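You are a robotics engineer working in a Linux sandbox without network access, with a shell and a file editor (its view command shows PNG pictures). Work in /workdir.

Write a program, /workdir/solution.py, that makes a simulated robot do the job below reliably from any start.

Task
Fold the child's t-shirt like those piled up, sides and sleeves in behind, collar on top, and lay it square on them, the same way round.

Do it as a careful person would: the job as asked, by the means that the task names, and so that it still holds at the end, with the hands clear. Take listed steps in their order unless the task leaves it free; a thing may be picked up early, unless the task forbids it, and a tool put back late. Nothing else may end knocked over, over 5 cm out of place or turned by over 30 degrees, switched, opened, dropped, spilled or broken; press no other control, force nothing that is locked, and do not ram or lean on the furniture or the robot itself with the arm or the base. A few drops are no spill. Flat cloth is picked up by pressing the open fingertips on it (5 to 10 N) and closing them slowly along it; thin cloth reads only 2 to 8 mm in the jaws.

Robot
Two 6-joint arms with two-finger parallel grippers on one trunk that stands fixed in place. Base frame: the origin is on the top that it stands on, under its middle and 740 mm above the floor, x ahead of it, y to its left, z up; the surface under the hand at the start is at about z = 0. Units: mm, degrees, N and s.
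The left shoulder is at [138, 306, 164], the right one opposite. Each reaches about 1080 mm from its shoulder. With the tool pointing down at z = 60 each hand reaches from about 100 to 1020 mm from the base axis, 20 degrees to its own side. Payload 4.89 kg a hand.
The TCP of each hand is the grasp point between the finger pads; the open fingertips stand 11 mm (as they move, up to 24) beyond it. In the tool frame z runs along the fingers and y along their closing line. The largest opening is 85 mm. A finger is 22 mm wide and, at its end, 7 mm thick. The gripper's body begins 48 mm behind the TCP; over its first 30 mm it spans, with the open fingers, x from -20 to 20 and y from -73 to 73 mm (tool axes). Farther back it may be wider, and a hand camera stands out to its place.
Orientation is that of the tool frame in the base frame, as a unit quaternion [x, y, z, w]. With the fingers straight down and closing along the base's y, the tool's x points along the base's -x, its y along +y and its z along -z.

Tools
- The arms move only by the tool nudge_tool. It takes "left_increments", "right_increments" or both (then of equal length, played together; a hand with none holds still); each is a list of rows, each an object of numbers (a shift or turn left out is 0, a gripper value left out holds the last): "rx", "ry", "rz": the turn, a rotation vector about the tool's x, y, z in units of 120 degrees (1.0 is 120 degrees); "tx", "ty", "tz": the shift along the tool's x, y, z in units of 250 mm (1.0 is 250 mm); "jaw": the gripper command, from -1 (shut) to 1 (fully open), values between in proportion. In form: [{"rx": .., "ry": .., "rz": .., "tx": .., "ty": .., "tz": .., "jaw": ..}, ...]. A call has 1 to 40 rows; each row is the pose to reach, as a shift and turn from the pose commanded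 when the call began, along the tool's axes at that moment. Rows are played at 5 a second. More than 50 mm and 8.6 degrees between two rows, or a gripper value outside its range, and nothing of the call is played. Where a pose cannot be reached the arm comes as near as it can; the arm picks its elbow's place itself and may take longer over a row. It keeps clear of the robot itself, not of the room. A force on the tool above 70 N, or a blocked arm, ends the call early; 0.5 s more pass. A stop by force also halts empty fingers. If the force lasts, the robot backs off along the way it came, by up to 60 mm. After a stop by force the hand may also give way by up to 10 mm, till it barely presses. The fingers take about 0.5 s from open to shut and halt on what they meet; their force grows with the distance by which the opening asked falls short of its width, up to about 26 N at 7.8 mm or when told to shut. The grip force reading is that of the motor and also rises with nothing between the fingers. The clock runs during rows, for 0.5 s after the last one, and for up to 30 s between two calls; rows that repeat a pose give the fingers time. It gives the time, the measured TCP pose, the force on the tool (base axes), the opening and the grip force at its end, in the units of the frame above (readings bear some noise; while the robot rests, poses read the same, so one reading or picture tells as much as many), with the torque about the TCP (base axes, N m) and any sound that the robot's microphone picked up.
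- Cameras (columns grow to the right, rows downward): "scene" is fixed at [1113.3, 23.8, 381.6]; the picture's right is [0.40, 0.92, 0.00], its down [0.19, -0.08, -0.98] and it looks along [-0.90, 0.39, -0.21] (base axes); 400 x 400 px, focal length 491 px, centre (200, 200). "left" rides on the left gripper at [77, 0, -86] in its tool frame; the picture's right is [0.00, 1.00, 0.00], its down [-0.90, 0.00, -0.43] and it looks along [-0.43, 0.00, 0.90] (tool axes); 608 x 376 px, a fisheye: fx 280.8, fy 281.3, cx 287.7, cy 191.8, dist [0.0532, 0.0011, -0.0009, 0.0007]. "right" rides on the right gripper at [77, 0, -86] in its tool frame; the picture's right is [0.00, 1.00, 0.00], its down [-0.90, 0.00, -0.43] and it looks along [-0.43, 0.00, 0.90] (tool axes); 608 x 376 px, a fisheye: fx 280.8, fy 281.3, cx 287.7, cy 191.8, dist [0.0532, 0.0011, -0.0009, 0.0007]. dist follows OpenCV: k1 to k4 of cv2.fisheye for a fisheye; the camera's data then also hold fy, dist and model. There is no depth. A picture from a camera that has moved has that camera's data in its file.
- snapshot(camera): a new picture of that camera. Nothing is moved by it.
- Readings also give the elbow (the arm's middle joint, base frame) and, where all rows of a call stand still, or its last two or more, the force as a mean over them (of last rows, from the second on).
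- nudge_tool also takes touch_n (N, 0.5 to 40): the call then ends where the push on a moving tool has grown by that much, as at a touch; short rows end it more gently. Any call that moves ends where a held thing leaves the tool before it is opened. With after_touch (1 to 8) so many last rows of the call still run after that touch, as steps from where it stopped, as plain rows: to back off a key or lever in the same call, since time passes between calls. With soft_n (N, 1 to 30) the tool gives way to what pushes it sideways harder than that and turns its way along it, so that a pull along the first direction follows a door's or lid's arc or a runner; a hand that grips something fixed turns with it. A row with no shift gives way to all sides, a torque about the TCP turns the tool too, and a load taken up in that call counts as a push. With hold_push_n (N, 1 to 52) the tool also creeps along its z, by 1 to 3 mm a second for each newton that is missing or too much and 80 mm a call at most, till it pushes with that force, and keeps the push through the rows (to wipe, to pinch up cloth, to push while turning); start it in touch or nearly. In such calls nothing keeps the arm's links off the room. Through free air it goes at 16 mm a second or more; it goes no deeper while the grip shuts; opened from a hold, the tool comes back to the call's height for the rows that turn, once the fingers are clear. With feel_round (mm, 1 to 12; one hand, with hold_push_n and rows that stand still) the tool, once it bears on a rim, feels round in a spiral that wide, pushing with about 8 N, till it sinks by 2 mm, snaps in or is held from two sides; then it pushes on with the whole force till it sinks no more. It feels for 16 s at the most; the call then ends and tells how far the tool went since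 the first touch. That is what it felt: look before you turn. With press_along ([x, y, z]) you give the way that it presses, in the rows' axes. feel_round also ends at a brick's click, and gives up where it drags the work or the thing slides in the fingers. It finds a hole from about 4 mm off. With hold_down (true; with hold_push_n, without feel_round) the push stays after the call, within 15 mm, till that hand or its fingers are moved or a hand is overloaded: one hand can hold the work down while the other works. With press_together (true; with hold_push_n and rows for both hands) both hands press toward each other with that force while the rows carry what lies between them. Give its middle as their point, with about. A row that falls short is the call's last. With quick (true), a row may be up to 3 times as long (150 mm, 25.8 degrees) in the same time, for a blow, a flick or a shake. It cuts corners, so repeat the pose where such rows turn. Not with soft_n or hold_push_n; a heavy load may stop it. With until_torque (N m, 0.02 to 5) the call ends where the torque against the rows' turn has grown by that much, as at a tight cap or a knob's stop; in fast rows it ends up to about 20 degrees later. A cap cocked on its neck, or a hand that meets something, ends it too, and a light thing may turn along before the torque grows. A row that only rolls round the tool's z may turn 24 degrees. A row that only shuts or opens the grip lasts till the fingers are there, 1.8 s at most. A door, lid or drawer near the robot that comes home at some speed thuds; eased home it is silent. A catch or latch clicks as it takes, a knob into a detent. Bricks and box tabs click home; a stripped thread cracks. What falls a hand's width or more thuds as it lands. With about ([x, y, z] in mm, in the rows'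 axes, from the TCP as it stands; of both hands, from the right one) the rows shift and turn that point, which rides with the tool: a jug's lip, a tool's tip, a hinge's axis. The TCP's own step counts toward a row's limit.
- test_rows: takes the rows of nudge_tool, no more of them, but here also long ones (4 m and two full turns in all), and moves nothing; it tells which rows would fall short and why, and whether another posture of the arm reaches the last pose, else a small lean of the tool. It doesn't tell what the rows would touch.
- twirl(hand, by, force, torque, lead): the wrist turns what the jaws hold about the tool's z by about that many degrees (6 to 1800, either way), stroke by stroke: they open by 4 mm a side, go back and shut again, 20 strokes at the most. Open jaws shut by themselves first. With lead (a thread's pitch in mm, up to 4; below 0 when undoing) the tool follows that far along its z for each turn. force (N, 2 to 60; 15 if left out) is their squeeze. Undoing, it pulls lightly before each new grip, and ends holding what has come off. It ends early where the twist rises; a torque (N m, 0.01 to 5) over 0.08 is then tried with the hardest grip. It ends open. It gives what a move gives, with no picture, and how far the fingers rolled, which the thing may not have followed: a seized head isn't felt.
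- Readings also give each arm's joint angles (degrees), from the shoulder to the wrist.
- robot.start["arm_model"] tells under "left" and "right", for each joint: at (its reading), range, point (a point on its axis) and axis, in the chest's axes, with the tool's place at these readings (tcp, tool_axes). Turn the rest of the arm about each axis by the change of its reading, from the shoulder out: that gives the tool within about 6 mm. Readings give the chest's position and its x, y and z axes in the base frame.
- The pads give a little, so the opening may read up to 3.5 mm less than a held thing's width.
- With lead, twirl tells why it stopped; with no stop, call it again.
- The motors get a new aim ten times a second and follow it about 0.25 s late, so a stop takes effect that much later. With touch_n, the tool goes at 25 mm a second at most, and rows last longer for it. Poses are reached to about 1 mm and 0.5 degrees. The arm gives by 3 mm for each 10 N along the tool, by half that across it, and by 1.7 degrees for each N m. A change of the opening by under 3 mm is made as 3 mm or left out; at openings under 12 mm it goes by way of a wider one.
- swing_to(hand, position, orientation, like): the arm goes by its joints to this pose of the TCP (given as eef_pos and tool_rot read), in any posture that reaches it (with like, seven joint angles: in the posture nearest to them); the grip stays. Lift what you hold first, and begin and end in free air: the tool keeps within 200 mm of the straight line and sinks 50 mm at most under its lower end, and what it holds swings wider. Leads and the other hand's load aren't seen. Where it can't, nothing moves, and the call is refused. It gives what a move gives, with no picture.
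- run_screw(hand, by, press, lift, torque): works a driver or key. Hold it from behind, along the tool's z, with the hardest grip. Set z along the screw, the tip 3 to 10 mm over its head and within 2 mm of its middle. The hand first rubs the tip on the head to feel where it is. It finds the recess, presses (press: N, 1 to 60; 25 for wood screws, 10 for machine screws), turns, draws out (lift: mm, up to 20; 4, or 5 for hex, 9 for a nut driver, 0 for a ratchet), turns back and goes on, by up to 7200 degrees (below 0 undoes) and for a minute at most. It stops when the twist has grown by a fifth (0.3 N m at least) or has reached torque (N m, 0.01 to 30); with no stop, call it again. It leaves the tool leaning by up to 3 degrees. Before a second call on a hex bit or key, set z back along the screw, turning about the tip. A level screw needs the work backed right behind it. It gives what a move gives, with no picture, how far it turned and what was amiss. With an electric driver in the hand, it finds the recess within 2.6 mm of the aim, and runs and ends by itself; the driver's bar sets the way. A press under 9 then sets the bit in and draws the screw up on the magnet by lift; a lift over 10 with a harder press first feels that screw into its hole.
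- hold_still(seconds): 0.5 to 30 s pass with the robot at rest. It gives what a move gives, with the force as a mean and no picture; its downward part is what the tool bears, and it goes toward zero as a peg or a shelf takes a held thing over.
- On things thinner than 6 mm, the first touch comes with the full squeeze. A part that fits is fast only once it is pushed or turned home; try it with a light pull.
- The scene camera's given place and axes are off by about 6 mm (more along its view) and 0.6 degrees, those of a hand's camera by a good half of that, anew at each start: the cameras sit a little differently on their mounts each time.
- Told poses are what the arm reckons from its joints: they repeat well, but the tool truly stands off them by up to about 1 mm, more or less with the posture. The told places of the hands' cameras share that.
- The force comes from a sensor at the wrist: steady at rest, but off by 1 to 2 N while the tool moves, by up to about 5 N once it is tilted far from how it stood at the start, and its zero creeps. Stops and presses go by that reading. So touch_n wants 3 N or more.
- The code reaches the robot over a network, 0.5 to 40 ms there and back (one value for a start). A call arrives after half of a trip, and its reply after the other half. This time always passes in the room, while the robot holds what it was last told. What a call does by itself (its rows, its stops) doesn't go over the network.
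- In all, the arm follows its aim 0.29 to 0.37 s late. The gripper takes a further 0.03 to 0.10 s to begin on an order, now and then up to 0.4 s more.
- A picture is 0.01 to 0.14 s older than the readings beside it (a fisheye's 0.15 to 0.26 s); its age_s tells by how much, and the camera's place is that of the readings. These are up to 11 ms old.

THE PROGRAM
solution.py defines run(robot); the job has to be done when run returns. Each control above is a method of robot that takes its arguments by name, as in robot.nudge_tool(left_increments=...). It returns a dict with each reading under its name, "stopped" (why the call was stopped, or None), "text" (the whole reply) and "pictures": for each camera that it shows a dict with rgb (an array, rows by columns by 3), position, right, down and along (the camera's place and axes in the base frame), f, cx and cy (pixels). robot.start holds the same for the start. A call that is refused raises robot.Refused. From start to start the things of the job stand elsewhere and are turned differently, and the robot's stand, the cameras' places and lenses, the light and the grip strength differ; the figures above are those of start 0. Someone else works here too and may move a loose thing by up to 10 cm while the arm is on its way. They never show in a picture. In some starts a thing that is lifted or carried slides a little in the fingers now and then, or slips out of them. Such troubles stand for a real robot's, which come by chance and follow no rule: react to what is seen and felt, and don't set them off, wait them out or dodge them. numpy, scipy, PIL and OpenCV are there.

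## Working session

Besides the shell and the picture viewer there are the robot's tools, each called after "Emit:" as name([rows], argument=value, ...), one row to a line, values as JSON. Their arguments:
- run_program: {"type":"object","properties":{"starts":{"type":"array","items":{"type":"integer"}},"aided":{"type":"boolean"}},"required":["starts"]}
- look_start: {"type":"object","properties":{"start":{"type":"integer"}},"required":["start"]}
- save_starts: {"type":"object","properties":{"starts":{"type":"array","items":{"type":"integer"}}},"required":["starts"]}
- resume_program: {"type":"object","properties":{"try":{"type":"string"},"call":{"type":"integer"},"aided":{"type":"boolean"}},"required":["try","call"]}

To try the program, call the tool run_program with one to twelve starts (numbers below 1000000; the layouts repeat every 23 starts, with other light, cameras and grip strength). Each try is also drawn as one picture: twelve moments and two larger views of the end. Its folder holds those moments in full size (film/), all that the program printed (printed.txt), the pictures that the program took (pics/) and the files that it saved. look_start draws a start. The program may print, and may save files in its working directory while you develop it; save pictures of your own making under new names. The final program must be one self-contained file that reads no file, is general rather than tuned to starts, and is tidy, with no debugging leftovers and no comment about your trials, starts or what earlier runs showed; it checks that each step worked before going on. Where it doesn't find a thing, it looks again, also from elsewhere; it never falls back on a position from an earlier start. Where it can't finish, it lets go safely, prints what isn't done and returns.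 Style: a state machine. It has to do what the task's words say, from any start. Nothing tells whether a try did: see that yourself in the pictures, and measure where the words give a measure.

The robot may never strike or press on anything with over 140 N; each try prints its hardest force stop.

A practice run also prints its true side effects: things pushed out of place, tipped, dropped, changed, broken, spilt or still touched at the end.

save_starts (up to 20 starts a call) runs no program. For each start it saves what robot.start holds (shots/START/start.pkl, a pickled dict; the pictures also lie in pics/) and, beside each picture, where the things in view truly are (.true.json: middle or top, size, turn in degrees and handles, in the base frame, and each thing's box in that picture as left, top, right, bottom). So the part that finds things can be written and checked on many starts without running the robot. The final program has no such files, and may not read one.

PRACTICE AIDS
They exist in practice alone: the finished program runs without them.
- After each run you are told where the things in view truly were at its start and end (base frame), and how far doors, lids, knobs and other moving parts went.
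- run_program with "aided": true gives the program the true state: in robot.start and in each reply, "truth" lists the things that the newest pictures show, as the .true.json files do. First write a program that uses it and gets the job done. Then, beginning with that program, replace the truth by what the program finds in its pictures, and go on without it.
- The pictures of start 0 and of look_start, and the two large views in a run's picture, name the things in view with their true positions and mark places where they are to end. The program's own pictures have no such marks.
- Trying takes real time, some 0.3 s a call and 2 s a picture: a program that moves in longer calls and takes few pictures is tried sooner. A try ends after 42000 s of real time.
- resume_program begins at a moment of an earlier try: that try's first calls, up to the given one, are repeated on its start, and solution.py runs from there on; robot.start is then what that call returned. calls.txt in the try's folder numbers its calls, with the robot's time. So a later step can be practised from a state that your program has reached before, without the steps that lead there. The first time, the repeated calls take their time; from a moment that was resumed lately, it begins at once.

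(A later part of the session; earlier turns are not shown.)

```bash
cd /workdir; cat src/10_head* src/20_arms* src/30_camera*
```

```text
"""Spread out a crumpled t-shirt, fold it like those on the pile and lay it on them.

Lengths are in mm and angles in degrees, in the robot's base frame.  The pose of a hand
is [x, y, z, yaw, lean_x, lean_y]: the place of the shut fingertips, the turn about the
vertical, and how far the top of the hand leans toward x and y.
"""
import collections
import contextlib
import copy
import itertools
import math

import cv2
import numpy as np
from scipy import ndimage, optimize
from scipy.spatial import cKDTree
from scipy.spatial.transform import Rotation


class Setback(Exception):
    """A step did not work; the state machine looks again and carries on from what it sees."""


class NoRoom(Setback):
    """The arms cannot make a move with the shirt lying as it does."""


# ---------------------------------------------------------------- plane geometry

def length(v):
    return np.linalg.norm(v, axis=-1)


def unit(v):
    v = np.asarray(v, float)
    return v / np.maximum(length(v), 1e-9)[..., None]


def heading(v):
    v = np.asarray(v, float)
    return np.degrees(np.arctan2(v[..., 1], v[..., 0]))


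def towards(angle):
    angle = np.radians(angle)
    return np.stack([np.cos(angle), np.sin(angle)], -1)


def wrap(angle, period=360.0):
    return (angle + period / 2) % period - period / 2


def left_of(v):
    v = np.asarray(v, float)
    return np.stack([-v[..., 1], v[..., 0]], -1)


def turned(points, angle):
    points = np.asarray(points, float)
    return points * math.cos(math.radians(angle)) + left_of(points) * math.sin(math.radians(angle))


def at_height(points, z):
    points = np.asarray(points, float)[..., :2]
    return np.concatenate([points, np.broadcast_to(z, points.shape[:-1])[..., None]], -1)


def resample(polygon, step):
    """Evenly spaced points along a closed outline."""
    closed = np.vstack([polygon, polygon[:1]])
    run = np.concatenate([[0], np.cumsum(length(np.diff(closed, axis=0)))])
    at = np.linspace(0, run[-1], max(int(run[-1] / step), 3), endpoint=False)
    return np.column_stack([np.interp(at, run, closed[:, 0]), np.interp(at, run, closed[:, 1])])


# ---------------------------------------------------------------- the arms

HANDS = ("left", "right")
OTHER = {"left": "right", "right": "left"}
SIDE = {"left": 1, "right": -1}
SHOULDER = {"left": np.array([60.0, 420.0, 164.0]), "right": np.array([60.0, -420.0, 164.0])}
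UPPER_ARM, FOREARM, WRIST_OFFSET, WRIST_LINK, HAND_LENGTH = 425.0, 392.0, 134.0, 100.0, 266.0
FINGERTIP = 24.0
OPEN, THINNEST, THICKEST = 85.0, 0.9, 18.0
ROW_SHIFT, ROW_TURN = 46.0, 8.0
TRAVEL_HEIGHT = 130.0
FINGERS_DOWN = Rotation.from_quat([0, 1, 0, 0])
ROOMY, TIGHT = 18.0, -3.0
TRUNK = np.array([[-20, 0, 20, 76], [-15, 0, 85, 60]] + [[-25, 0, z, 30] for z in range(140, 1000, 45)], float)


def pose(place, z, yaw=0.0, lean=(0.0, 0.0)):
    return np.array([place[0], place[1], z, yaw, lean[0], lean[1]], float)


def raised(hand_pose, z):
    return pose(hand_pose, z, hand_pose[3], hand_pose[4:])


def swing(lean):
    lean = np.asarray(lean, float)
    return Rotation.from_rotvec(at_height(left_of(lean), 0.0), degrees=True)


def orientation(poses):
    yaw = poses[..., 3:4] * np.array([0.0, 0.0, 1.0])
    return swing(poses[..., 4:]) * Rotation.from_rotvec(yaw, degrees=True) * FINGERS_DOWN


def finger_reach(width):
    """How far the fingertips stand beyond the TCP at an opening."""
    return 11.0 + 0.92 * (math.sqrt(57.15 ** 2 - (width / 2 - 4.9) ** 2) - 43.0)


def arm_shape(hand, poses, width=45.0):
    """Spheres (n, k, 4) that cover an arm at these poses, and how far each is within reach."""
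    axes = orientation(poses).as_matrix()
    x, y, z = axes[..., 0], axes[..., 1], axes[..., 2]
    tip, shoulder = poses[:, :3], SHOULDER[hand]
    wrist = tip - HAND_LENGTH * z
    radius = length(wrist[:, :2] - shoulder[:2])
    bearing = heading(wrist - shoulder) + SIDE[hand] * np.degrees(
        np.arcsin(WRIST_OFFSET / np.maximum(radius, WRIST_OFFSET)))
    ahead = at_height(towards(bearing), 0.0)
    inward = -SIDE[hand] * at_height(towards(bearing + 90), 0.0)
    link = unit(np.cross(z, -SIDE[hand] * inward))
    knee = wrist - WRIST_LINK * link
    span = knee - WRIST_OFFSET * inward - shoulder
    out, far = (span * ahead).sum(-1), length(span)
    rise = np.arctan2(span[:, 2], out) + np.arccos(np.clip(
        (far ** 2 + UPPER_ARM ** 2 - FOREARM ** 2) / (2 * far * UPPER_ARM), -1, 1))
    elbow = shoulder + UPPER_ARM * at_height(ahead * np.cos(rise)[:, None], np.sin(rise))
    roll = np.degrees(np.arctan2(-(link * y).sum(-1), -(link * x).sum(-1)))
    roll = poses[:, 3] - bearing + wrap(roll - poses[:, 3] + bearing)
    slack = np.minimum.reduce([UPPER_ARM + FOREARM - 5 - far, far - 140, radius - WRIST_OFFSET - 25,
                               3 * (172 - abs(roll)), 3 * (165 - abs(bearing)), 3 * (68 - length(poses[:, 4:]))])
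    rods = [(shoulder - [0, 0, 130] + 0 * tip, shoulder + 0 * tip, 95, 3),
            (shoulder + 60 * inward, shoulder + 140 * inward, 88, 3),
            (0.8 * shoulder + 0.2 * elbow + 138 * inward, 0.15 * shoulder + 0.85 * elbow + 138 * inward, 66, 5),
            (elbow + 155 * inward, elbow + 30 * inward, 92, 3),
            (0.85 * elbow + 0.15 * (shoulder + span), shoulder + span, 48, 6),
            (shoulder + span, knee, 38, 3),
            (knee - 50 * link, wrist, 35, 3),
            (wrist - 15 * z, tip - 105 * z, 47, 5),
            (tip - 129 * z + 76 * x, tip - 125 * z + 55 * x, 23, 2),
            (tip - 86 * z - (width / 2 + 20) * y, tip - 86 * z + (width / 2 + 20) * y, 25, 3),
            (tip - 38 * z - (width / 2 + 4) * y, tip - 38 * z + (width / 2 + 4) * y, 15, 2),
            (tip - 12 * z - width / 2 * y, tip - 12 * z + width / 2 * y, 13, 2)]
    spheres = [np.column_stack([a + (b - a) * part, np.full(len(tip), size)])
               for a, b, size, count in rods for part in np.linspace(0, 1, count)]
    return np.stack(spheres, 1), slack


def gap(first, second):
    """The least distance between two sets of spheres, for each pose."""
    a, b = first[..., :3], np.swapaxes(second[..., :3], -1, -2)
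    apart = np.sqrt(abs((a * a).sum(-1)[..., :, None] + (b * b).sum(-2)[..., None, :] - 2 * a @ b))
    return ((apart - second[..., None, :, 3]).min(-1) - first[..., 3]).min(-1)


def own_room(hand, poses, width=45.0):
    """The spheres of one arm and its margin to its limits, to itself, to the trunk and to its fingertips' level."""
    spheres, slack = arm_shape(hand, poses, width)
    to_itself = gap(spheres[:, 23:], spheres[:, :10])
    to_level = (spheres[:, 20:-4, 2] - spheres[:, 20:-4, 3]).min(1) - poses[:, 2] + 12
    return spheres, np.minimum.reduce([slack, to_itself, gap(spheres[:, 6:], TRUNK), to_level])


def margins(paths, width=45.0):
    """The margins of both arms along paths of equal length."""
    (left, left_room), (right, right_room) = (own_room(h, np.atleast_2d(paths[h]), width) for h in HANDS)
    return np.minimum(np.minimum(left_room, right_room), gap(left, right))


def parked(hand):
    return pose((400, 520 * SIDE[hand]), 380)


def rows_through(keys, shift=ROW_SHIFT):
    """Split key poses of both hands into rows that the robot accepts; returns rows and key numbers."""
    count = max(len(path) for path in keys.values())
    keys = {h: np.array(list(path) + [path[-1]] * (count - len(path))) for h, path in keys.items()}
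    at = []
    for k in range(count - 1):
        steps = [path[k + 1] - path[k] for path in keys.values()]
        needed = max(max((length(s[:3]) + 0.5 * length(s[4:])) / shift, length(s[3:]) * 1.05 / ROW_TURN)
                     for s in steps)
        at.extend(k + np.arange(1, math.ceil(max(needed, 1)) + 1) / math.ceil(max(needed, 1)))
    return {h: np.column_stack([np.interp(at, range(count), c) for c in path.T]) for h, path in keys.items()}


def increments(start, poses):
    """Poses as the robot wants them: shifts and turns from a start, along the tool's axes there."""
    both = np.vstack([start, poses])
    turns = orientation(both)
    tcp = both[:, :3] - turns.apply([0, 0, FINGERTIP])
    angles = (turns[0].inv() * turns).as_rotvec(degrees=True)
    for k in range(1, len(angles)):
        if length(angles[k] - angles[k - 1]) > 180:
            angles[k] -= 360 * unit(angles[k])
    steps = np.hstack([turns[0].inv().apply(tcp - tcp[0]) / 250, angles / 120])[1:]
    return [dict(zip(("tx", "ty", "tz", "rx", "ry", "rz"), step.tolist())) for step in steps]


class Arms:
    """Moves both hands through poses and keeps track of what was commanded."""

    def __init__(self, robot):
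        self.robot = robot
        self.reading = robot.start
        self.shut = dict.fromkeys(HANDS, False)
        self.aim, self.way_back = {}, {}
        for hand in HANDS:
            self.aim[hand] = self.measured(hand)

    def measured(self, hand):
        turn = Rotation.from_quat(self.reading[hand + "_tool_rot"])
        along = turn.apply([0, 0, 1])
        lean = -unit(along[:2]) * math.degrees(math.acos(np.clip(-along[2], -1, 1)))
        yaw = heading((swing(lean).inv() * turn).apply([-1, 0, 0]))
        tip = np.array(self.reading[hand + "_eef_pos"]) + FINGERTIP * along
        bearing = heading(tip - SHOULDER[hand])
        near = self.aim[hand][3] if hand in self.aim else bearing
        return pose(tip, tip[2], near + wrap(yaw - near), lean)

    def width(self, hand):
        return self.reading[hand + "_width"]

    def holds(self, hand, least=THINNEST):
        return self.shut[hand] and least < self.width(hand) < THICKEST

    def play(self, rows, jaws=None, **options):
        """Send rows of poses, with an opening (one, or one a row) for some hands; returns why it stopped."""
        count = len(next(iter(rows.values())))
        for first in range(0, count, 40):
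            part, call = slice(first, first + 40), {}
            for hand, poses in rows.items():
                call[hand + "_increments"] = increments(self.aim[hand], poses[part])
                if jaws and hand in jaws:
                    for row, width in zip(call[hand + "_increments"], np.broadcast_to(jaws[hand], count)[part]):
                        row["jaw"] = float(2 * width / OPEN - 1)
                        self.shut[hand] = width == 0
            self.reading = self.robot.nudge_tool(**call, **options)
            stopped = self.reading["stopped"]
            for hand, poses in rows.items():
                self.aim[hand] = poses[part][-1]
                reached = self.measured(hand)
                if length(reached[:3] - self.aim[hand][:3]) > 10:
                    stopped = stopped or "the %s hand fell short" % hand
            if stopped:
                self.aim.update({hand: self.measured(hand) for hand in rows})
                return stopped
        return None

    def move(self, keys, jaws=None, shift=ROW_SHIFT, **options):
        """Move through key poses in straight lines; any stop that was not asked for is a setback."""
        rows = rows_through({h: [self.aim[h], *path] for h, path in keys.items()}, shift)
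        stopped = self.play(rows, jaws, **options)
        if stopped and not ("touch_n" in options and "as was asked" in stopped):
            raise Setback(stopped)
        return bool(stopped)

    def route(self, goals):
        """Key poses that take empty hands to their goals over the cloth and clear of each other."""
        goals = {h: goals.get(h, self.aim[h]) for h in HANDS}
        moving = [h for h in HANDS if length(goals[h] - self.aim[h]) > 1]
        above, end = ({h: raised(p[h], max(p[h][2], TRAVEL_HEIGHT)) if h in moving else p[h] for h in HANDS}
                      for p in (self.aim, goals))
        ways_out = [[above]]
        if self.way_back:
            back = {**above, **{h: self.way_back[h] for h in moving if h in self.way_back}}
            ways_out += [[back], [above, back]]
        routes = []
        for way_out in ways_out:
            start = way_out[-1]
            aside = {h: parked(h) if h in moving else start[h] for h in HANDS}
            detours = [[]] + [[{**start, h: end[h]}] for h in moving] + [[aside]]
            for hand in moving:
                upright = pose(start[hand] + 0.3 * (end[hand] - start[hand]) + [60, 0, 0, 0, 0, 0], 330, start[hand][3])
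                detours += [[{**start, hand: aside[hand]}, {**end, hand: aside[hand]}],
                            [{**start, hand: aside[hand]}, aside], [{**start, hand: upright}]]
            routes += [[self.aim, *way_out, *detour, end, goals] for detour in detours]
        best = None
        for stops in sorted(routes, key=len):
            lack = np.maximum(ROOMY - margins(rows_through({h: [stop[h] for stop in stops] for h in HANDS})), 0)
            cost = (lack ** 2).sum() + len(lack)
            if best is None or cost < best[0]:
                best = cost, stops
            if not lack.any():
                break
        stops = [b for a, b in zip(best[1], best[1][1:]) if any(length(a[h] - b[h]) > 1 for h in HANDS)]
        return {h: [stop[h] for stop in stops] or [goals[h]] for h in HANDS}

    def travel(self, goals, jaws=None):
        """Take the empty hands to their goals; jaws that open do so at the end."""
        keys, self.way_back = self.route(goals), {}
        rows = rows_through({h: [self.aim[h], *path] for h, path in keys.items()})
        late = np.arange(len(rows["left"]), 0, -1) <= 2
        stopped = self.play(rows, {h: np.where(late, width, min(max(self.width(h), 30), width))
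                                   for h, width in (jaws or {}).items()})
        if stopped:
            raise Setback(stopped)

    def can_follow(self, paths):
        """Ask the robot whether its arms could get to the start of these paths and follow them."""
        count = max(len(path) for path in paths.values())
        paths = {h: paths.get(h, np.tile(parked(h), (count, 1))) for h in HANDS}
        route = rows_through({h: [self.aim[h], *keys] for h, keys in self.route({h: paths[h][0] for h in HANDS}).items()})
        some = np.linspace(0, len(route["left"]) - 1, 41 - count).round().astype(int)
        call = {h + "_increments": [dict(row, jaw=0.0) for row in
                                    increments(self.aim[h], np.vstack([route[h][some], paths[h][1:]]))] for h in HANDS}
        try:
            return "fall short" not in self.robot.test_rows(**call)["text"]
        except self.robot.Refused:
            return True

# ---------------------------------------------------------------- pictures

class Picture:
    """A picture of a hand camera, with the pixels that show the robot itself marked."""

    def __init__(self, data, hand, poses, widths):
        self.rgb = np.asarray(data["rgb"], np.float32)
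        self.place = np.array(data["position"], float)
        self.axes = np.array([data["right"], data["down"], data["along"]], float)
        self.focal = np.array([data["f"], data.get("fy", data["f"])])
        self.centre = np.array([data["cx"], data["cy"]])
        self.distortion = np.array(data["dist"], float)
        self.clear = np.ones(self.rgb.shape[:2], np.uint8)
        self.hide_fingers(poses[hand], widths[hand])
        self.hide_spheres(TRUNK)
        for arm in HANDS:
            spheres = arm_shape(arm, poses[arm][None], widths[arm])[0][0]
            self.hide_spheres(spheres[:20] if arm == hand else spheres)

    def pixels(self, points):
        ray = (np.asarray(points, float) - self.place) @ self.axes.T
        off_axis = length(ray[..., :2]) + 1e-9
        angle = np.arctan2(off_axis, ray[..., 2])
        bent = angle * np.polyval([*self.distortion[::-1], 1], np.minimum(angle, 1.5) ** 2)
        return self.centre + self.focal * ray[..., :2] * (bent / off_axis)[..., None]

    def hide(self, points):
        cv2.fillConvexPoly(self.clear, cv2.convexHull(self.pixels(points).round().astype(np.int32)), 0)

    def hide_fingers(self, hand_pose, width):
        turn, tip = orientation(hand_pose), finger_reach(width) - FINGERTIP
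        boxes = [((-24, 24), (-45, 45), (-100, -72))]
        for side in (-1, 1):
            inner = side * width / 2
            boxes.append(((-14, 14), (inner - 3 * side, inner + 13 * side), (tip - 45, tip + 3)))
            boxes.append(((-20, 20), (inner - 4 * side, inner + 30 * side), (-80, tip - 44)))
        for box in boxes:
            grid = list(itertools.product(*(np.linspace(a, b, 3) for a, b in box)))
            self.hide(hand_pose[:3] + turn.apply(grid))

    def hide_spheres(self, spheres):
        ring = towards(np.arange(0, 360, 30))
        for sphere in spheres:
            sight = sphere[:3] - self.place
            radius = min(1.3 * sphere[3] + 8, 0.35 * sphere[3] + 52)
            if unit(sight) @ self.axes[2] > 0.1 and length(sight) > 1.3 * radius:
                across = unit(np.cross(sight, self.axes[0] + 0.01 * self.axes[1]))
                self.hide(sphere[:3] + radius * ring @ [across, np.cross(unit(sight), across)])


class Plan:
    """The table seen from straight above: a square of cells, rows along x and columns along y."""

    def __init__(self, centre, half, cell=2.0):
        self.cell = cell
        self.corner = np.asarray(centre, float)[:2] - half
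        self.size = int(2 * half / cell)
        self.points = self.place(np.stack(np.mgrid[:self.size, :self.size], -1))

    def place(self, cells):
        return self.corner + np.asarray(cells, float) * self.cell

    def cells(self, points):
        return (np.asarray(points, float) - self.corner) / self.cell

    def sample(self, image, points, outside=0.0):
        cells = np.moveaxis(self.cells(np.atleast_2d(points)), -1, 0)
        return ndimage.map_coordinates(np.asarray(image, np.float32), cells, order=1, cval=outside)

    def fill(self, *polygons):
        mask = np.zeros((self.size, self.size), np.uint8)
        for polygon in polygons:
            cv2.fillPoly(mask, [(self.cells(polygon)[:, ::-1] * 8).round().astype(np.int32)], 1, shift=3)
        return mask > 0

    def outline(self, mask):
        contours, _ = cv2.findContours(mask.astype(np.uint8), cv2.RETR_EXTERNAL, cv2.CHAIN_APPROX_NONE)
        return self.place(max(contours, key=cv2.contourArea)[:, 0, ::-1])

    def depth(self, mask):
        """The distance to the edge of a mask: positive inside, negative outside."""
        inside, outside = (np.minimum(cv2.distanceTransform(m.astype(np.uint8), cv2.DIST_L2, 5), self.size)
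                           for m in (mask, ~mask))
        return np.where(mask, inside - 0.5, 0.5 - outside) * self.cell

    def project(self, picture, z):
        """What a picture shows at height z: colours, and where nothing hides them."""
        u, v = np.moveaxis(picture.pixels(at_height(self.points, z)).astype(np.float32), -1, 0)
        return (cv2.remap(picture.rgb, u, v, cv2.INTER_LINEAR, borderMode=cv2.BORDER_REPLICATE),
                cv2.remap(picture.clear, u, v, cv2.INTER_NEAREST) > 0)


def disc(radius):
    return cv2.getStructuringElement(cv2.MORPH_ELLIPSE, (2 * int(radius) + 1,) * 2)


def grown(mask, radius):
    return cv2.dilate(mask.astype(np.uint8), disc(radius)) > 0


def opened(mask, radius):
    return cv2.morphologyEx(mask.astype(np.uint8), cv2.MORPH_OPEN, disc(radius)) > 0


def patches(mask, least):
    """The connected parts of a mask that have at least so many cells, largest first."""
    count, labels, stats, _ = cv2.connectedComponentsWithStats(mask.astype(np.uint8))
    return [labels == k for k in sorted(range(1, count), key=lambda k: -stats[k, 4]) if stats[k, 4] >= least]


def colour_masks(rgb):
    """Masks of the cloth as a whole and of the red and the yellow half of the kite printed on its chest."""
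    red, green, blue = np.moveaxis(cv2.GaussianBlur(rgb, (0, 0), 0.7), -1, 0)
    total = red + green + blue + 20
    teal = opened((blue - red > 0.04 * total) & (green - red > 0.02 * total), 1)
    near = grown(teal, 12) & (red > 90)
    reds = opened(near & (red - green > 0.18 * total), 1)
    yellows = opened(near & ~reds & (np.minimum(red, green) - blue > 0.14 * total), 1)
    cloth = cv2.morphologyEx((teal | reds | yellows).astype(np.uint8), cv2.MORPH_CLOSE, disc(2))
    return ndimage.binary_fill_holes(cloth), reds, yellows
```

```bash
cd /workdir; cat src/40_scene* src/50_shirt*
```

```text
# ---------------------------------------------------------------- the table and the pile

def mirrored(half):
    """A whole outline from its right half, which runs from the bottom to the top."""
    half = np.array(half, float)
    return np.vstack([half, half[::-1] * [-1, 1]])


class Frame:
    """Where a shirt-shaped thing lies: its own y points to the collar."""

    def __init__(self, origin, collar):
        self.origin, self.collar = np.array(origin, float), float(wrap(collar))

    def place(self, points):
        return self.origin + turned(points, self.collar - 90)

    def own(self, points):
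        return turned(np.asarray(points, float) - self.origin, 90 - self.collar)


PILE_SIZE, PILE_TOP = np.array([180.0, 199.0]), 41.0
PILE_OUTLINE = mirrored([(68, -94), (82, -83), (85, 58), (76, 73), (52, 83), (45, 92), (20, 84), (1, 82)])
PILE_KITE = np.array([0.0, -10.0])


def find_table(pictures, known):
    """The table's edges as (outward normal, offset): straight edges at z = 0 in two pictures or more."""
    plan, edges = Plan((450, 0), 880, 4.0), []
    for picture in pictures:
        rgb, clear = plan.project(picture, 0.0)
        clear = ~grown(~clear | colour_masks(rgb)[0], 5)
        smooth = cv2.GaussianBlur(np.log(rgb + 15), (0, 0), 1.2)
        dx, dy = np.gradient(smooth, axis=(0, 1))
        xx, yy, xy = (cv2.blur((a * b).sum(-1), (3, 3)) for a, b in ((dx, dx), (dy, dy), (dx, dy)))
        strength = np.sqrt(np.hypot(xx - yy, 2 * xy))
        keep = clear & (strength > 0.012)
        edges.append((plan.points[keep], heading(np.column_stack([(xx - yy)[keep], 2 * xy[keep]])) / 2,
                      np.minimum(strength[keep] / 0.04, 1)))
    offsets = np.arange(-400, 1300, 4.0)
    support = np.zeros((360, len(offsets) - 1))
    for angle in range(360):
        votes = []
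        for points, normal, weight in edges:
            along = abs(wrap(normal - angle, 180)) < 10
            votes.append(np.histogram(points[along] @ towards(angle), offsets, weights=weight[along])[0])
        votes = np.sort(ndimage.gaussian_filter1d(np.array(votes), 1, axis=1), axis=0)
        support[angle] = votes[-2] * (offsets[:-1] > (known @ towards(angle)).max() + 40)
    first = int(np.argmax(support.max(1).reshape(4, 90).sum(0)))
    table = []
    for angle in range(first, 360, 90):
        votes = support[angle]
        peaks = np.nonzero((votes >= max(20, 0.45 * votes.max())) & (votes == ndimage.maximum_filter1d(votes, 9)))[0]
        if len(peaks):
            table.append((towards(angle), offsets[peaks[0]] + 2))
    return table


def table_margin(table, points):
    return np.min([np.full(points.shape[:-1], 1000.0)] + [offset - points @ normal for normal, offset in table], 0)


def pile_margin(pile, points):
    beyond = abs(pile.own(points)) - PILE_SIZE / 2
    return length(np.maximum(beyond, 0)) + np.minimum(beyond.max(-1), 0)


class Sight:
    """The cloth that a picture shows at a height, laid out on a plan."""

    def __init__(self, picture, centre, half, z):
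        self.picture, self.z = picture, z
        self.plan = Plan(centre, half)
        rgb, clear = self.plan.project(picture, z)
        self.cloth, self.reds, self.yellows = (mask & clear for mask in colour_masks(rgb))
        self.clear = ~grown(~clear, 2)
        self.keep(self.cloth)

    def keep(self, mask):
        self.cloth = mask
        self.depth = self.plan.depth(mask)

    def keep_largest(self, allowed=True):
        """Keep only the largest piece of cloth where it is allowed; returns whether there is one."""
        parts = patches(opened(self.cloth & allowed, 1), 1000)
        if parts:
            self.keep(parts[0])
        return bool(parts)

    def points(self):
        return self.plan.points[self.cloth]

    def depth_at(self, points):
        return self.plan.sample(self.depth, points, -50)

    def shows(self, points):
        return self.plan.sample(self.clear, points) > 0.9

    def behind(self, points):
        """Where points in space appear on the plan."""
        eye = self.picture.place
        return eye[:2] + (points[:, :2] - eye[:2]) * ((eye[2] - self.z) / (eye[2] - points[:, 2]))[:, None]

    def kites(self, least=300):
        """The frames of the kite prints with so many mm2 of each half in view; the yellow is on the wearer's right."""
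        kites = []
        for patch in patches(grown((self.reds | self.yellows) & self.cloth, 1), 2 * least / self.plan.cell ** 2):
            halves = [self.plan.points[patch & colour] for colour in (self.reds, self.yellows)]
            if min(len(half) for half in halves) * self.plan.cell ** 2 > least:
                red, yellow = (half.mean(0) for half in halves)
                kites.append(Frame((red + yellow) / 2, heading(yellow - red) - 90))
        return kites

    def settle(self, rim, guess, turns=(0,)):
        """Fit the points of a rim to the cloth's edge; returns their frame and the share that matches."""
        def misses(p):
            points = Frame(guess.origin + p[:2], guess.collar + p[2]).place(rim)
            return self.depth_at(points) * self.shows(points)

        def slopes(p):
            return np.column_stack([misses(p + step) - misses(p - step) for step in 0.5 * np.eye(3)])

        best = min((optimize.least_squares(misses, [0.0, 0.0, turn], slopes, loss="cauchy", f_scale=4,
                                           x_scale=5, max_nfev=25, xtol=1e-3) for turn in turns),
                   key=lambda result: result.cost)
        frame = Frame(guess.origin + best.x[:2], guess.collar + best.x[2])
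        return frame, np.mean((abs(best.fun) < 8) & self.shows(frame.place(rim)))


def find_piles(sight):
    """Whatever looks like a folded shirt, as (frame, share of its outline that matches)."""
    found = []
    for kite in sight.kites():
        frame, match = sight.settle(resample(PILE_OUTLINE, 6), Frame(kite.place(-PILE_KITE), kite.collar), (-10, 0, 10))
        if match > 0.4 and length(frame.own(kite.origin) - PILE_KITE) < 25:
            found.append((frame, match))
    return found


# ---------------------------------------------------------------- the shirt

SHIRT_HALF = [(140, 0), (140, 224), (177, 221), (214, 295), (112, 343), (55, 367), (45, 380), (1, 370)]
SHIRT = mirrored(SHIRT_HALF)
SHIRT_KITE = np.array([0.0, 280.0])
HEM_CORNER, CUFF_CORNER = np.array(SHIRT_HALF[0], float), np.array(SHIRT_HALF[3], float)
FOLD_LINE, WAIST_LINE = 81.0, 174.0
TUCKED_HALF = [(FOLD_LINE, 0), (FOLD_LINE, 352), *SHIRT_HALF[5:]]


def along(corners, step=6.0):
    """Evenly spaced points along an open line."""
    corners = np.array(corners, float)
    return np.vstack([np.linspace(a, b, max(int(length(b - a) / step), 1), endpoint=False)
                      for a, b in zip(corners, corners[1:])])


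class Tip:
    """A place where the cloth's outline sticks out, the way out of the cloth, and how unlike a sewn corner it is."""

    def __init__(self, sight, place, flaw=0.0):
        cloth = sight.points()
        self.place, self.flaw = np.array(place, float), flaw
        self.outward = unit(self.place - cloth[length(cloth - self.place) < 45].mean(0))


def find_tips(sight):
    """The convex corners of the cloth's outline, those with straight edges at a right angle first."""
    rim = ndimage.gaussian_filter1d(resample(sight.plan.outline(sight.cloth), 2), 0.8, axis=0, mode="wrap")
    before, after = np.roll(rim, 12, 0) - rim, np.roll(rim, -12, 0) - rim
    sharpness = (unit(before) * unit(after)).sum(-1)
    sharpness[sight.depth_at(rim + 0.3 * (before + after)) < 0] = -1
    peaks = (sharpness > -0.7) & (sharpness == ndimage.maximum_filter1d(sharpness, 21, mode="wrap"))
    tips = []
    for peak in np.nonzero(peaks)[0]:
        edges = [rim[(peak + way * np.arange(4, 28)) % len(rim)] for way in (-1, 1)]
        fits = [np.linalg.svd(edge - edge.mean(0))[1:] for edge in edges]
        crooked = sum(spread[1] for spread, _ in fits) / 5
        tips.append(Tip(sight, rim[peak], crooked + 4 * abs(fits[0][1][0] @ fits[1][1][0])))
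    return sorted(tips, key=lambda tip: tip.flaw)


def farthest_tip(sight, near, radius, way):
    """The part of the cloth round a place that lies farthest along a way, or None."""
    cloth = sight.points()
    cloth = cloth[length(cloth - near) < radius]
    if len(cloth) == 0:
        return None
    reach = cloth @ way
    return Tip(sight, cloth[reach > reach.max() - 3].mean(0))


def find_hem(sight, tips, kite):
    """The shirt's frame, if its hem and the lower ends of its sides lie open; else None."""
    edges = [along([(side * HEM_CORNER[0], 0), (side * HEM_CORNER[0], 130)]) for side in (-1, 1)]
    edges.append(along([-HEM_CORNER, HEM_CORNER]))
    rim, inside = np.vstack(edges), along([(-100, 40), (-100, 140), (100, 140), (100, 40)], 20)
    found = []
    for first, second in itertools.permutations(tips, 2):
        guess = Frame((first.place + second.place) / 2, heading(second.place - first.place) + 90)
        if 210 < length(second.place - first.place) < 310 and np.median(abs(sight.depth_at(guess.place(rim)))) < 18:
            frame, match = sight.settle(rim, guess)
            least = min(np.mean(abs(sight.depth_at(frame.place(edge))) < 15) for edge in edges)
            agrees = kite is None or length(frame.own(kite.origin) - SHIRT_KITE) < 70
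            cornered = np.all(sight.depth_at(frame.place([-HEM_CORNER, HEM_CORNER])) > -35)
            if least > 0.65 and agrees and cornered and np.all(sight.depth_at(frame.place(inside)) > 0):
                found.append((match, frame))
    return max(found, key=lambda f: f[0])[1] if found else None


def find_cuffs(sight, frame):
    """The outer corners of both sleeves, if they stick out about where a shirt in this frame has them; else None."""
    cuffs = []
    for side in (-1, 1):
        way = unit(frame.place((side, 0.45)) - frame.origin)
        tip = farthest_tip(sight, frame.place(CUFF_CORNER * [side, 1]), 80, way)
        if tip is None or side * frame.own(tip.place)[0] < 165 or sight.depth_at(tip.place + 20 * way) > -12:
            return None
        cuffs.append(tip)
    return cuffs


class Sheet:
    """A face-up shirt with some sides (-1, 1) folded in, and how far its outline is from a smooth one's."""

    def __init__(self, sight, kite, tucked):
        right, left = (np.array(TUCKED_HALF if side in tucked else SHIRT_HALF, float) for side in (1, -1))
        outline = np.vstack([right, left[::-1] * [-1, 1]])
        rim = resample(outline, 6)
        body = rim[(abs(rim[:, 0]) < 100) | (rim[:, 1] < 190)]
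        chest, _ = sight.settle(body - SHIRT_KITE, kite, (-6, 6))
        self.frame = Frame(chest.place(-SHIRT_KITE), chest.collar)
        self.kite = chest.own(kite.origin)
        self.lack = np.percentile(-sight.depth_at(self.frame.place(body)), 95)
        beyond = -sight.plan.depth(sight.plan.fill(self.frame.place(outline)))[sight.cloth]
        across, level = self.frame.own(sight.points()).T
        self.hem = {side: (side * across[abs(level - 25) < 15]).max(initial=0) for side in (-1, 1)}
        self.excess = {side: beyond[side * across > 0].max(initial=0) for side in (-1, 1)}
        self.sleeves_out = all(sight.depth_at(self.frame.place((side * 155, 265))) > 0
                               for side in (-1, 1) if side not in tucked)
        self.loose = [side for side in tucked if self.excess[side] > 19]
        self.stray = max([0] + [self.excess[side] for side in (-1, 1) if side not in tucked])

    def is_smooth(self):
        return self.lack < 11 and self.stray < 25 and length(self.kite) < 18 and self.sleeves_out


class Box:
    """A folded shirt measured by its outline: the frame at the middle of its lower edge, its width and length."""

    def __init__(self, sight, kite):
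        rim = resample(sight.plan.outline(sight.cloth), 3)
        normals = heading(np.roll(rim, 3, 0) - np.roll(rim, -3, 0))
        chest = kite
        for window in (45, 25, 12):
            off = wrap(normals - chest.collar, 90)
            straight = (abs(off) < window) & (chest.own(rim)[:, 1] < 45)
            chest = Frame(kite.origin, chest.collar + off[straight].sum() / max(straight.sum(), 1))
        levels = chest.own(sight.points())
        bottom, top = levels[:, 1].min(), levels[:, 1].max()
        rows = [row for row in (levels[abs(levels[:, 1] - y) < 3, 0] for y in np.linspace(bottom + 25, top - 50, 9))]
        left, right = (np.median([end(row) for row in rows]) for end in (np.min, np.max))
        columns = [levels[abs(levels[:, 0] - x) < 3, 1] for x in np.linspace(left, right, 9)[1:-1]]
        bottom = np.median([column.min() for column in columns])
        self.frame = Frame(chest.place(((left + right) / 2, bottom)), chest.collar)
        self.width, self.base, self.length = right - left + 2, np.ptp(rows[0]) + 2, top - bottom + 2
        self.rim, self.kite = rim, self.frame.own(kite.origin)
        own = self.frame.own(rim)
        self.flare = np.ptp(own[:, 0]) + 2 - self.base
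        beyond = np.maximum(abs(own[:, 0]) - self.width / 2, -own[:, 1])
        self.excess = beyond.max()
        self.lack = np.percentile(-beyond[own[:, 1] < self.length - 55], 90)

    def is_folded(self):
        """Whether it has about the pile's size, the collar at its upper edge's middle and no loose flap."""
        above_kite = self.length - self.kite[1] - (SHIRT[:, 1].max() - SHIRT_KITE[1])
        return (155 < self.base < 195 and self.width < 203 and 182 < self.length < 220 and abs(self.kite[0]) < 18
                and -8 < above_kite < 27 and self.excess < 22 and self.lack < 16)

    def is_square_on(self, pile):
        own = pile.own(self.rim)
        beyond = np.array([-own.min(0), own.max(0)]) - PILE_SIZE / 2
        return (self.is_folded() and self.excess < 12 and self.lack < 13 and -22 < beyond.min() and beyond.max() < 14
                and abs(wrap(self.frame.collar - pile.collar)) < 8)
```

```bash
cd /workdir; cat src/60_plan* src/70_hands*
```

```text
# ---------------------------------------------------------------- planning moves with cloth in the hands

WORK_CENTRE = np.array([370.0, 0.0])
PINCH_WIDTH, RIDGE, STROKE = 45.0, 22.0, 40.0
TIP_BITE, TURNOVER_BITE, FOLD_BITE = 38.0, 26.0, 34.0
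STRIP_INSET, PACKET_INSET, PACKET_STROKE = 38.0, 28.0, 40.0
CRAMPED_SPAN = 290.0


class Grip:
    """A pinch: one fingertip stays at the place while the other sweeps the cloth in from outward."""

    def __init__(self, place, outward):
        self.place, self.outward = np.array(place, float), unit(outward)


class Carry:
    """What one hand does: its grip, the stations (place, height, turn) from there on, and its way off the cloth."""

    opening, steepest = PINCH_WIDTH, 30.0

    def __init__(self, grip, stations, leave, stroke=STROKE):
        self.grip, self.leave, self.stroke = grip, unit(leave), stroke
        yaw = wrap(heading(grip.outward) - 90, 180)
        self.keys = np.array([pose(place, z, yaw + turn) for place, z, turn in [(grip.place, 0, 0), *stations]])
        own = np.eye(len(self.keys))
        self.blend = np.vstack([own[[0, 0]], between(own), own[[-1, -1]]])

    def swept(self, keys):
        """Poses all along the way, from above the grip to above the place where the hand leaves."""
        poses = self.blend @ keys
        poses[:2, :2] += self.opening / 2 * self.grip.outward
        poses[-2:, :2] += self.stroke * self.leave
        poses[[0, -1], 2] += TRAVEL_HEIGHT, 50
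        return poses

    def allowed(self, changes):
        """Changes of yaw and lean at the key poses, less what would spoil the pinch."""
        across = at_height(left_of(self.grip.outward), 0.0)[[2, 0, 1]]
        return np.vstack([(changes[0] @ across) * across, changes[1:]])


class Pat(Carry):
    """A push with shut fingers from one place to another and back, at a height; the hand may lean any way."""

    opening, steepest = 0.0, 62.0

    def __init__(self, start, end, z):
        super().__init__(Grip(start, left_of(end - start)), [(end, z, 0)], start - end, length(end - start))
        self.keys[0, 2] = z

    def allowed(self, changes):
        return np.tile(changes.mean(0), (len(changes), 1))


def between(keys, count=4):
    at = np.linspace(0, len(keys) - 1, count * (len(keys) - 1) + 1)
    return np.column_stack([np.interp(at, range(len(keys)), column) for column in np.transpose(keys)])


def crowding(left, right):
    """How far two arms, each given as (spheres, margins), are from having ample room at each pose."""
    return sum(np.maximum(ROOMY - margin, 0) ** 2 for margin in (left[1], right[1], gap(left[0], right[0])))


def ways_round(carries):
    """The upright key poses for the ways round that the wrists may take the grips, with their crowding."""
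    options = {h: [(None, own_room(h, parked(h)[None]))] for h in HANDS}
    for hand, carry in carries.items():
        turned_keys = [carry.keys + [0, 0, 0, turn, 0, 0] for turn in (0, -180, 180)]
        options[hand] = [(keys, own_room(hand, carry.swept(keys))) for keys in turned_keys]
    ways = []
    for (left_keys, left), (right_keys, right) in itertools.product(*options.values()):
        keys = {h: k for h, k in zip(HANDS, (left_keys, right_keys)) if h in carries}
        twist = sum(abs(k[:, 3]).max() for k in keys.values())
        ways.append((math.sqrt(crowding(left, right).max()) + 0.01 * twist, keys))
    return sorted(ways, key=lambda way: way[0])


def lean_clear(carries, keys):
    """Lean and turn the hands at their key poses till the arms have room; returns the keys and the merit lost."""
    def leant(x):
        return {h: keys[h] + np.pad(carries[h].allowed(changes), ((0, 0), (3, 0)))
                for h, changes in zip(keys, x.reshape(len(keys), -1, 3))}

    def cost(x):
        arms, nudged = {h: own_room(h, parked(h)[None]) for h in HANDS}, {}
        for hand, path in leant(x).items():
            poses = carries[hand].swept(path)
            arms[hand], *nudged[hand] = (own_room(hand, poses + 0.2 * step) for step in (0, *np.eye(6)[3:]))
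        crowded, slopes = crowding(*arms.values()), []
        for hand, carry in carries.items():
            change = [crowding(*{**arms, hand: arm}.values()) - crowded for arm in nudged[hand]]
            slopes.append(carry.allowed(carry.blend.T @ np.transpose(change) / 0.2))
        return crowded.sum() + (weights * x * x).sum(), np.ravel(slopes) + 2 * weights * x

    weights = np.ravel([np.outer([0.08] + [0.01] * (len(k) - 2) + [0.02], [5, 1, 1]) for k in keys.values()])
    paths = leant(optimize.minimize(cost, 0 * weights, jac=True, method="L-BFGS-B", options=dict(maxfun=80, ftol=3e-4)).x)
    margin = margins({h: carries[h].swept(paths[h]) if h in carries else parked(h) for h in HANDS}).min()
    pinch_lean, lean = (max(length(path[part, 4:]).max() for path in paths.values()) for part in (slice(1), slice(None)))
    if margin < TIGHT or pinch_lean > min(carry.steepest for carry in carries.values()):
        return paths, math.inf
    twist = max(abs(paths[h] - keys[h])[:, 3].max() for h in keys)
    return paths, 0.6 * (pinch_lean + twist) + 0.3 * lean + 2 * max(ROOMY - 4 - margin, 0)


class Move:
    """Carries by hand, with the frame that the cloth is laid down in and the merit of doing it that way."""

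    def __init__(self, merit, carries, frame, flip=False):
        self.merit, self.carries, self.frame, self.flip = merit, carries, frame, flip


def best_move(moves, possible=None, sequel=None, tries=8):
    """The possible move that keeps most of its merit once the arms' room, now and for its sequel, is counted."""
    likely = []
    for move in sorted(moves, key=lambda move: -move.merit):
        if len(likely) >= 2 * tries and move.merit < likely[2 * tries - 1][0]:
            break
        ways = ways_round(move.carries)
        likely += [(move.merit - 0.25 * crowded, move, keys) for crowded, keys in ways[:3] if crowded < ways[0][0] + 25]
        likely.sort(key=lambda option: -option[0])
    best = -math.inf, None, None
    for number, (hope, move, keys) in enumerate(likely[:3 * tries]):
        if best[1] and (hope < best[0] + 4 or number >= tries):
            break
        keys, loss = lean_clear(move.carries, keys)
        if sequel and move.merit - loss > best[0]:
            loss += sequel(move.frame)
        if move.merit - loss > best[0]:
            if not possible or possible({h: carry.swept(keys[h]) for h, carry in move.carries.items()}):
                best = move.merit - loss, move, keys
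    if best[1] is None:
        raise NoRoom("the arms have no room for the move")
    move = best[1]
    move.merit = best[0]
    for hand, carry in move.carries.items():
        carry.keys = best[2][hand]
    return move


def trouble(moves):
    """How much merit the best of some later moves would lose."""
    try:
        return -best_move(moves, tries=3).merit
    except NoRoom:
        return 150.0


def either_way(first, second, frame, merit=0.0):
    """Both ways of sharing two carries between the hands, the one with uncrossed arms first."""
    if first.grip.place[1] < second.grip.place[1]:
        first, second = second, first
    return [Move(merit, dict(left=first, right=second), frame),
            Move(merit, dict(left=copy.copy(second), right=copy.copy(first)), frame)]


def shortlist(merits, frames, each=5):
    """The numbers of the best few frames for each direction, not too close to each other."""
    chosen = []
    for collar in np.unique(frames[:, 2]):
        numbers = np.nonzero((frames[:, 2] == collar) & (merits > merits.max() - 120))[0]
        for _ in range(each):
            if len(numbers):
                chosen.append(numbers[np.argmax(merits[numbers])])
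                numbers = numbers[length(frames[numbers, :2] - frames[chosen[-1], :2]) > 45]
    return chosen


class Ground:
    """How much room there is at each place of the table to lay cloth down."""

    def __init__(self, table, pile):
        self.plan = Plan(WORK_CENTRE, 900, 10.0)
        points = self.plan.points
        shoulders = [length(points - SHOULDER[hand][:2]) for hand in HANDS]
        self.off_pile = pile_margin(pile, points) - 15
        self.off_robot = np.minimum(np.minimum(*shoulders) - 85, length(np.maximum(points, [0, -math.inf])) - 60)
        self.usable = np.minimum.reduce([self.off_pile, self.off_robot, table_margin(table, points),
                                         900 - np.maximum(*shoulders), points[..., 0] + 30])
        self.handy = np.minimum(self.usable - 45, np.minimum(*shoulders) - 250)

    def places(self, outline, reach, start, corners):
        """The better frames, with merits, for laying an outline down so that some corners can be taken next.

        The hands are so far to each side and come from y = start.
        """
        rim = resample(outline, 40)
        body = np.vstack([rim, *(rim.mean(0) + part * (rim[::2] - rim.mean(0)) for part in (0.35, 0.7))])
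        grips = np.array([(-reach, -15), (reach, -15), (-reach, 40), (reach, 40)])
        trail = along([(-60, start - 40), (60, start - 40)], 40)
        swept = along([(-reach, 0), (-reach, start), (reach, start), (reach, 0)], 40)
        origins = np.stack(np.mgrid[80:700:20, -460:461:20], -1).reshape(-1, 2).astype(float)
        merits, frames = [], []
        for collar in range(0, 360, 15):
            def room(field, points, enough=0):
                return np.minimum(self.plan.sample(field, origins[:, None] + turned(points, collar - 90), -300), enough)

            under = room(self.usable, body, 50)
            merits.append(under.min(1) + 8 * np.minimum(under, 0).mean(1)
                          + 2 * room(self.usable, grips).min(1) + 0.5 * room(self.off_pile, trail).min(1)
                          + 4 * room(self.off_robot, swept).min(1) + room(self.handy, corners).sum(1)
                          - 0.1 * length(origins + turned(rim.mean(0), collar - 90) - WORK_CENTRE))
            frames.append(np.column_stack([origins, np.full(len(origins), collar)]))
        merits, frames = np.concatenate(merits), np.concatenate(frames)
        better = merits > min(merits.max() - 45, 0)
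        return merits[better], frames[better]


def drawing_out(ground, grip, hands=HANDS):
    """Moves in which one hand lifts the shirt clear of the table and lays it down in a line."""
    hang = 440.0
    shape = mirrored([(30, -40), (80, 130), (80, 300), (40, 400)])
    merits, frames = ground.places(shape, 10, hang + 40, [(0, 0), (-20, 365), (50, 365)])
    merits = merits - 25 * abs(np.cos(np.radians(frames[:, 2])))
    for number in shortlist(merits, frames):
        frame = Frame(frames[number, :2], frames[number, 2])
        leave = -towards(frame.collar)
        turn = float(wrap(heading(leave) - heading(grip.outward)))
        stations = [(grip.place, 300, 0), (frame.place((0, hang)), hang + 30, turn), (frame.origin, 10, turn)]
        for hand in sorted(hands, key=lambda h: length(grip.place - SHOULDER[h][:2])):
            yield Move(merits[number] - 0.03 * abs(turn), {hand: Carry(grip, stations, leave)}, frame)


def two_handed(merits, frames, across, turns):
    """Ratings for turning a pair of grips by these angles, as (rating, number, index of the left hand's grip)."""
    for left in (0, 1):
        before, after = (towards(heading(across) + turn + 180 * (1 - left))[..., 1] for turn in (0, turns))
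        rating = merits - 0.05 * abs(turns) - 200 * (np.maximum(-0.2 - after, 0) + max(-0.5 - before, 0))
        yield from ((rating[number], number, left) for number in shortlist(rating, frames))


# How the shirt behaves when held by two tips: how far apart the hands are, how far it hangs below them,
# and, with the first tip toward -x, the outline that it comes to lie in and the corners to be taken next.
Drape = collections.namedtuple("Drape", "span hang shape corners")


def spreading(ground, grips, body, drape, flips, cramped):
    """Moves in which both hands lift the shirt, hold it so far apart and lay it down as a sheet.

    flips gives the merit of turning it over (True) and of not doing so (False), where these are allowed.
    A cramped move drags the sheet less far and ends with the hands nearer to each other.
    """
    span, hang, shape, corners = drape.span, drape.hang, np.array(drape.shape), np.array(drape.corners)
    middle, across = (grips[0].place + grips[1].place) / 2, grips[1].place - grips[0].place
    if left_of(across) @ (body - middle) < 0:
        grips, across, shape, corners = grips[::-1], -across, shape * [-1, 1], corners * [-1, 1]
    drag, last_span = (60, CRAMPED_SPAN) if cramped else (110, span)
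    shape = np.clip(shape, [-180, -math.inf], [180, math.inf]) if cramped else shape

    def carry(grip, side, frame, mirror, turn):
        start, top = (frame.place(mirror * [side * apart / 2, hang + drag]) for apart in (length(across), span))
        halfway = (middle + frame.place((0, hang + drag))) / 2 + side * turned(across, turn / 2) / 2
        stations = [(grip.place, 130, 0), (halfway, 0.5 * hang + 120, turn / 2), (start, hang + 50, turn),
                    (top, hang + 20, turn), (frame.place(mirror * [side * last_span / 2, 0]), 8, turn)]
        leave = turned(mirror * turned(grip.outward, -heading(across)), frame.collar - 90)
        return Carry(grip, stations, leave, 10 if cramped else STROKE)

    for flip, bonus in flips.items():
        mirror = np.array([-1 if flip else 1, 1])
        merits, frames = ground.places(shape * mirror, last_span / 2 - 10, hang + drag, corners * mirror)
        turns = wrap(frames[:, 2] - 90 + 180 * flip - heading(across))
        for rating, number, left in two_handed(merits, frames, across, turns):
            frame = Frame(frames[number, :2], frames[number, 2])
            pair = [carry(grip, side, frame, mirror, turns[number]) for grip, side in zip(grips, (-1, 1))]
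            yield Move(rating + bonus - 40 * cramped, dict(left=pair[left], right=pair[1 - left]), frame, flip)


def tucking(shirt, side, lines=(FOLD_LINE, FOLD_LINE)):
    """Moves in which both hands pinch up a fold line, lift it till the sleeve hangs, and lay it on the flap.

    The line lies so far from the shirt's middle at the hem and at the shoulder.
    """
    outward, pair = shirt.place((side, 0)) - shirt.origin, []
    for x, y, taut in ((lines[0] - RIDGE, 16, -1), (lines[1] - RIDGE, 336, 1)):
        top, end = (shirt.place((side * (x + shift), y + taut)) for shift in (-126, 2))
        pair.append(Carry(Grip(shirt.place((side * x, y)), outward), [(top, 140, 0), (end, 9, 0)], outward))
    return either_way(*pair, shirt)


class Packet:
    """A shirt that is folded in half, or will be once it is lifted by pinches so far from its fold and its sides."""

    def __init__(self, fold, width, size, bite=FOLD_BITE, inset=PACKET_INSET):
        self.fold, self.width, self.size, self.bite, self.inset = fold, width, size, bite, inset

    def carries(self, target, floor, wider=0.0, stroke=STROKE):
        """The two carries that lay the packet down on a floor with its fold at the target's origin."""
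        fold, hang, turn = self.fold, self.size - self.bite, float(wrap(target.collar - self.fold.collar))
        middle = (fold.place((0, self.size)) + target.place((0, self.size + 30))) / 2
        for side in (-1, 1):
            x = side * (self.width / 2 - self.inset + wider)
            stations = [(fold.place((x, self.bite + 0.9 * hang)), hang + 25, 0),
                        (middle + turned((x, 0), fold.collar - 90 + turn / 2), floor + hang + 30, turn / 2),
                        (target.place((x + side, self.size + 30)), floor + hang + 15, turn),
                        (target.place((x + side, self.bite - 5)), floor + 15, turn)]
            grip = Grip(fold.place((x, self.bite)), -towards(fold.collar))
            yield Carry(grip, stations, -towards(target.collar), stroke)


def stacking(packet, pile):
    """Moves in which both hands lay the packet on the pile; short of room they stand wider and stroke less."""
    target = Frame(pile.place((0, -packet.size / 2 + 4)), pile.collar)
    return [move for merit, wider, stroke in ((0, 0, PACKET_STROKE), (-6, 10, PACKET_STROKE), (-10, 10, 8))
            for move in either_way(*packet.carries(target, PILE_TOP, wider, stroke), target, merit)]


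def patting(pile, level, width):
    """Moves in which both hands push the sides of what lies on the pile in to a width, at a level along the pile."""
    pair = [Pat(*pile.place([(side * 130, level), (side * (width / 2 + 11), level)]), PILE_TOP + 3) for side in (-1, 1)]
    return either_way(*pair, pile)


def readying(ground, packet, pile):
    """Moves in which both hands lay the packet on the table, turned about like the pile."""
    shape = mirrored([(packet.width / 2 + 15, -35), (packet.width / 2 + 25, packet.size + 15)])
    merits, frames = ground.places(shape, packet.width / 2, packet.size + 80, mirrored([(45, FOLD_BITE)]))
    merits -= 0.15 * abs(wrap(frames[:, 2] - pile.collar)) + 0.02 * length(frames[:, :2] - packet.fold.origin)
    turns = wrap(frames[:, 2] - packet.fold.collar)
    for rating, number, left in two_handed(merits, frames, towards(packet.fold.collar - 90), turns):
        frame = Frame(frames[number, :2], frames[number, 2])
        pair = list(packet.carries(frame, 0.0))
        yield Move(rating, dict(left=pair[left], right=pair[1 - left]), frame)

# ---------------------------------------------------------------- handling cloth

def opening_rows(key, outward, widths, heights):
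    """Poses that keep the inner fingertip where the shut tips of a key pose are while the jaws change."""
    edge, closing, fingers = orientation(key).as_matrix().T
    closing = closing * np.sign(closing[:2] @ outward)
    return np.array([key + np.r_[fingers * (FINGERTIP - finger_reach(width)) + closing * width / 2
                                 + [0, 0, height + 11 * abs(edge[2])], 0, 0, 0]
                     for width, height in zip(widths, heights)])


class Hands(Arms):
    """The ways in which the hands take cloth, carry it and let it go."""

    def picture(self, hand):
        data = self.robot.snapshot(camera=hand)["pictures"][hand]
        return Picture(data, hand, {h: self.measured(h) for h in HANDS}, {h: self.width(h) for h in HANDS})

    def hover(self, carries):
        goals = {h: parked(h) for h in HANDS}
        for hand, carry in carries.items():
            goals[hand] = opening_rows(carry.keys[0], carry.grip.outward, [carry.opening], [0])[0]
            goals[hand][2] = TRAVEL_HEIGHT
        self.travel(goals, {hand: carry.opening for hand, carry in carries.items()})

    def pinch(self, carries, height):
        """Press the open fingertips on the cloth at this height, draw them shut along it and lift a little."""
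        widths = PINCH_WIDTH * np.array([1, 1, 1, 1, 1, 1, 0.75, 0.5, 0.25, 0, 0, 0, 0, 0])
        heights = height + np.array([88, 48, 18, 5, 0.2, 0, 0, 0, 0, 0, 0.1, 0.2, 0.3, 12])
        rows = {h: opening_rows(c.keys[0], c.grip.outward, widths, heights) for h, c in carries.items()}
        stopped = self.play(rows, dict.fromkeys(carries, widths))
        if stopped:
            raise Setback(stopped)

    def check_grips(self, hands, least=THINNEST):
        for hand in hands:
            if not self.holds(hand, least):
                raise Setback("the %s hand holds too little cloth" % hand)

    def follow(self, carries, first, last=None, shift=ROW_SHIFT):
        """Carry the cloth through some of the key poses."""
        self.move({h: carry.keys[first:last] for h, carry in carries.items()}, shift=shift)
        self.check_grips(carries)

    def draw_taut(self, carries):
        """Move the hands apart till the cloth pulls, and keep them a little nearer than that from there on."""
        left, right = (carries[hand].keys for hand in HANDS)
        level = {hand: [raised(carry.keys[-2], self.aim[hand][2])] for hand, carry in carries.items()}
        if self.move(level, shift=10, touch_n=3):
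            across = left[-2:, :2] - right[-2:, :2]
            spare = np.maximum(length(across) - length(self.aim["left"][:2] - self.aim["right"][:2]) + 8, 0)
            left[-2:, :2] -= unit(across) * spare[:, None] / 2
            right[-2:, :2] += unit(across) * spare[:, None] / 2
        self.check_grips(carries)

    def let_go(self, carries):
        """Open, and stroke the pinched ridge flat on the way out."""
        rows = {}
        for hand, carry in carries.items():
            low = opening_rows(self.aim[hand], carry.leave, [10, 20, 30, 30], [0, 0, 0, 0.2])
            sweep = [low[-1] + np.r_[carry.leave * carry.stroke * part, up, 0, 0, 0]
                     for part, up in ((0.35, 1), (0.7, 3), (0.95, 20), (1, 50))]
            rows[hand] = np.vstack([low, sweep])
        stopped = self.play(rows, dict.fromkeys(carries, [30] * 8))
        if stopped:
            raise Setback(stopped)

    def pat(self, pats):
        """Come down beside the cloth, push it in slowly, and leave the way the fingers came."""
        parts = [0, 0, 0, 0.2, 0.4, 0.6, 0.8, 1, 1, 0.7, 0.3, 0, 0]
        heights = np.array([44, 12, 0, 0, 0, 0, 0, 0, 0, 0, 2, 25, 60])
        rows = {}
        for hand, pat in pats.items():
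            start, end = pat.keys
            corner = abs(orientation(start).as_matrix()[2, :2]) @ [11, 7]
            rows[hand] = start + np.outer(parts, end - start) + np.outer(heights + corner, [0, 0, 1, 0, 0, 0])
        stopped = self.play(rows)
        if stopped:
            raise Setback(stopped)

    def release(self, hands):
        """Open these hands where they are and draw them up."""
        if hands:
            self.play({h: self.aim[h] + np.outer([1, 2, 3, 25, 50], [0, 0, 1, 0, 0, 0]) for h in hands},
                      dict.fromkeys(hands, PINCH_WIDTH))

    def put_down(self):
        """Lower whatever the hands hold and let it go."""
        holding = [h for h in HANDS if self.holds(h)]
        if holding:
            self.play(rows_through({h: [self.aim[h], raised(self.aim[h], min(self.aim[h][2], PILE_TOP + 30))]
                                    for h in holding}))
        self.release([h for h in HANDS if self.shut[h]])
```

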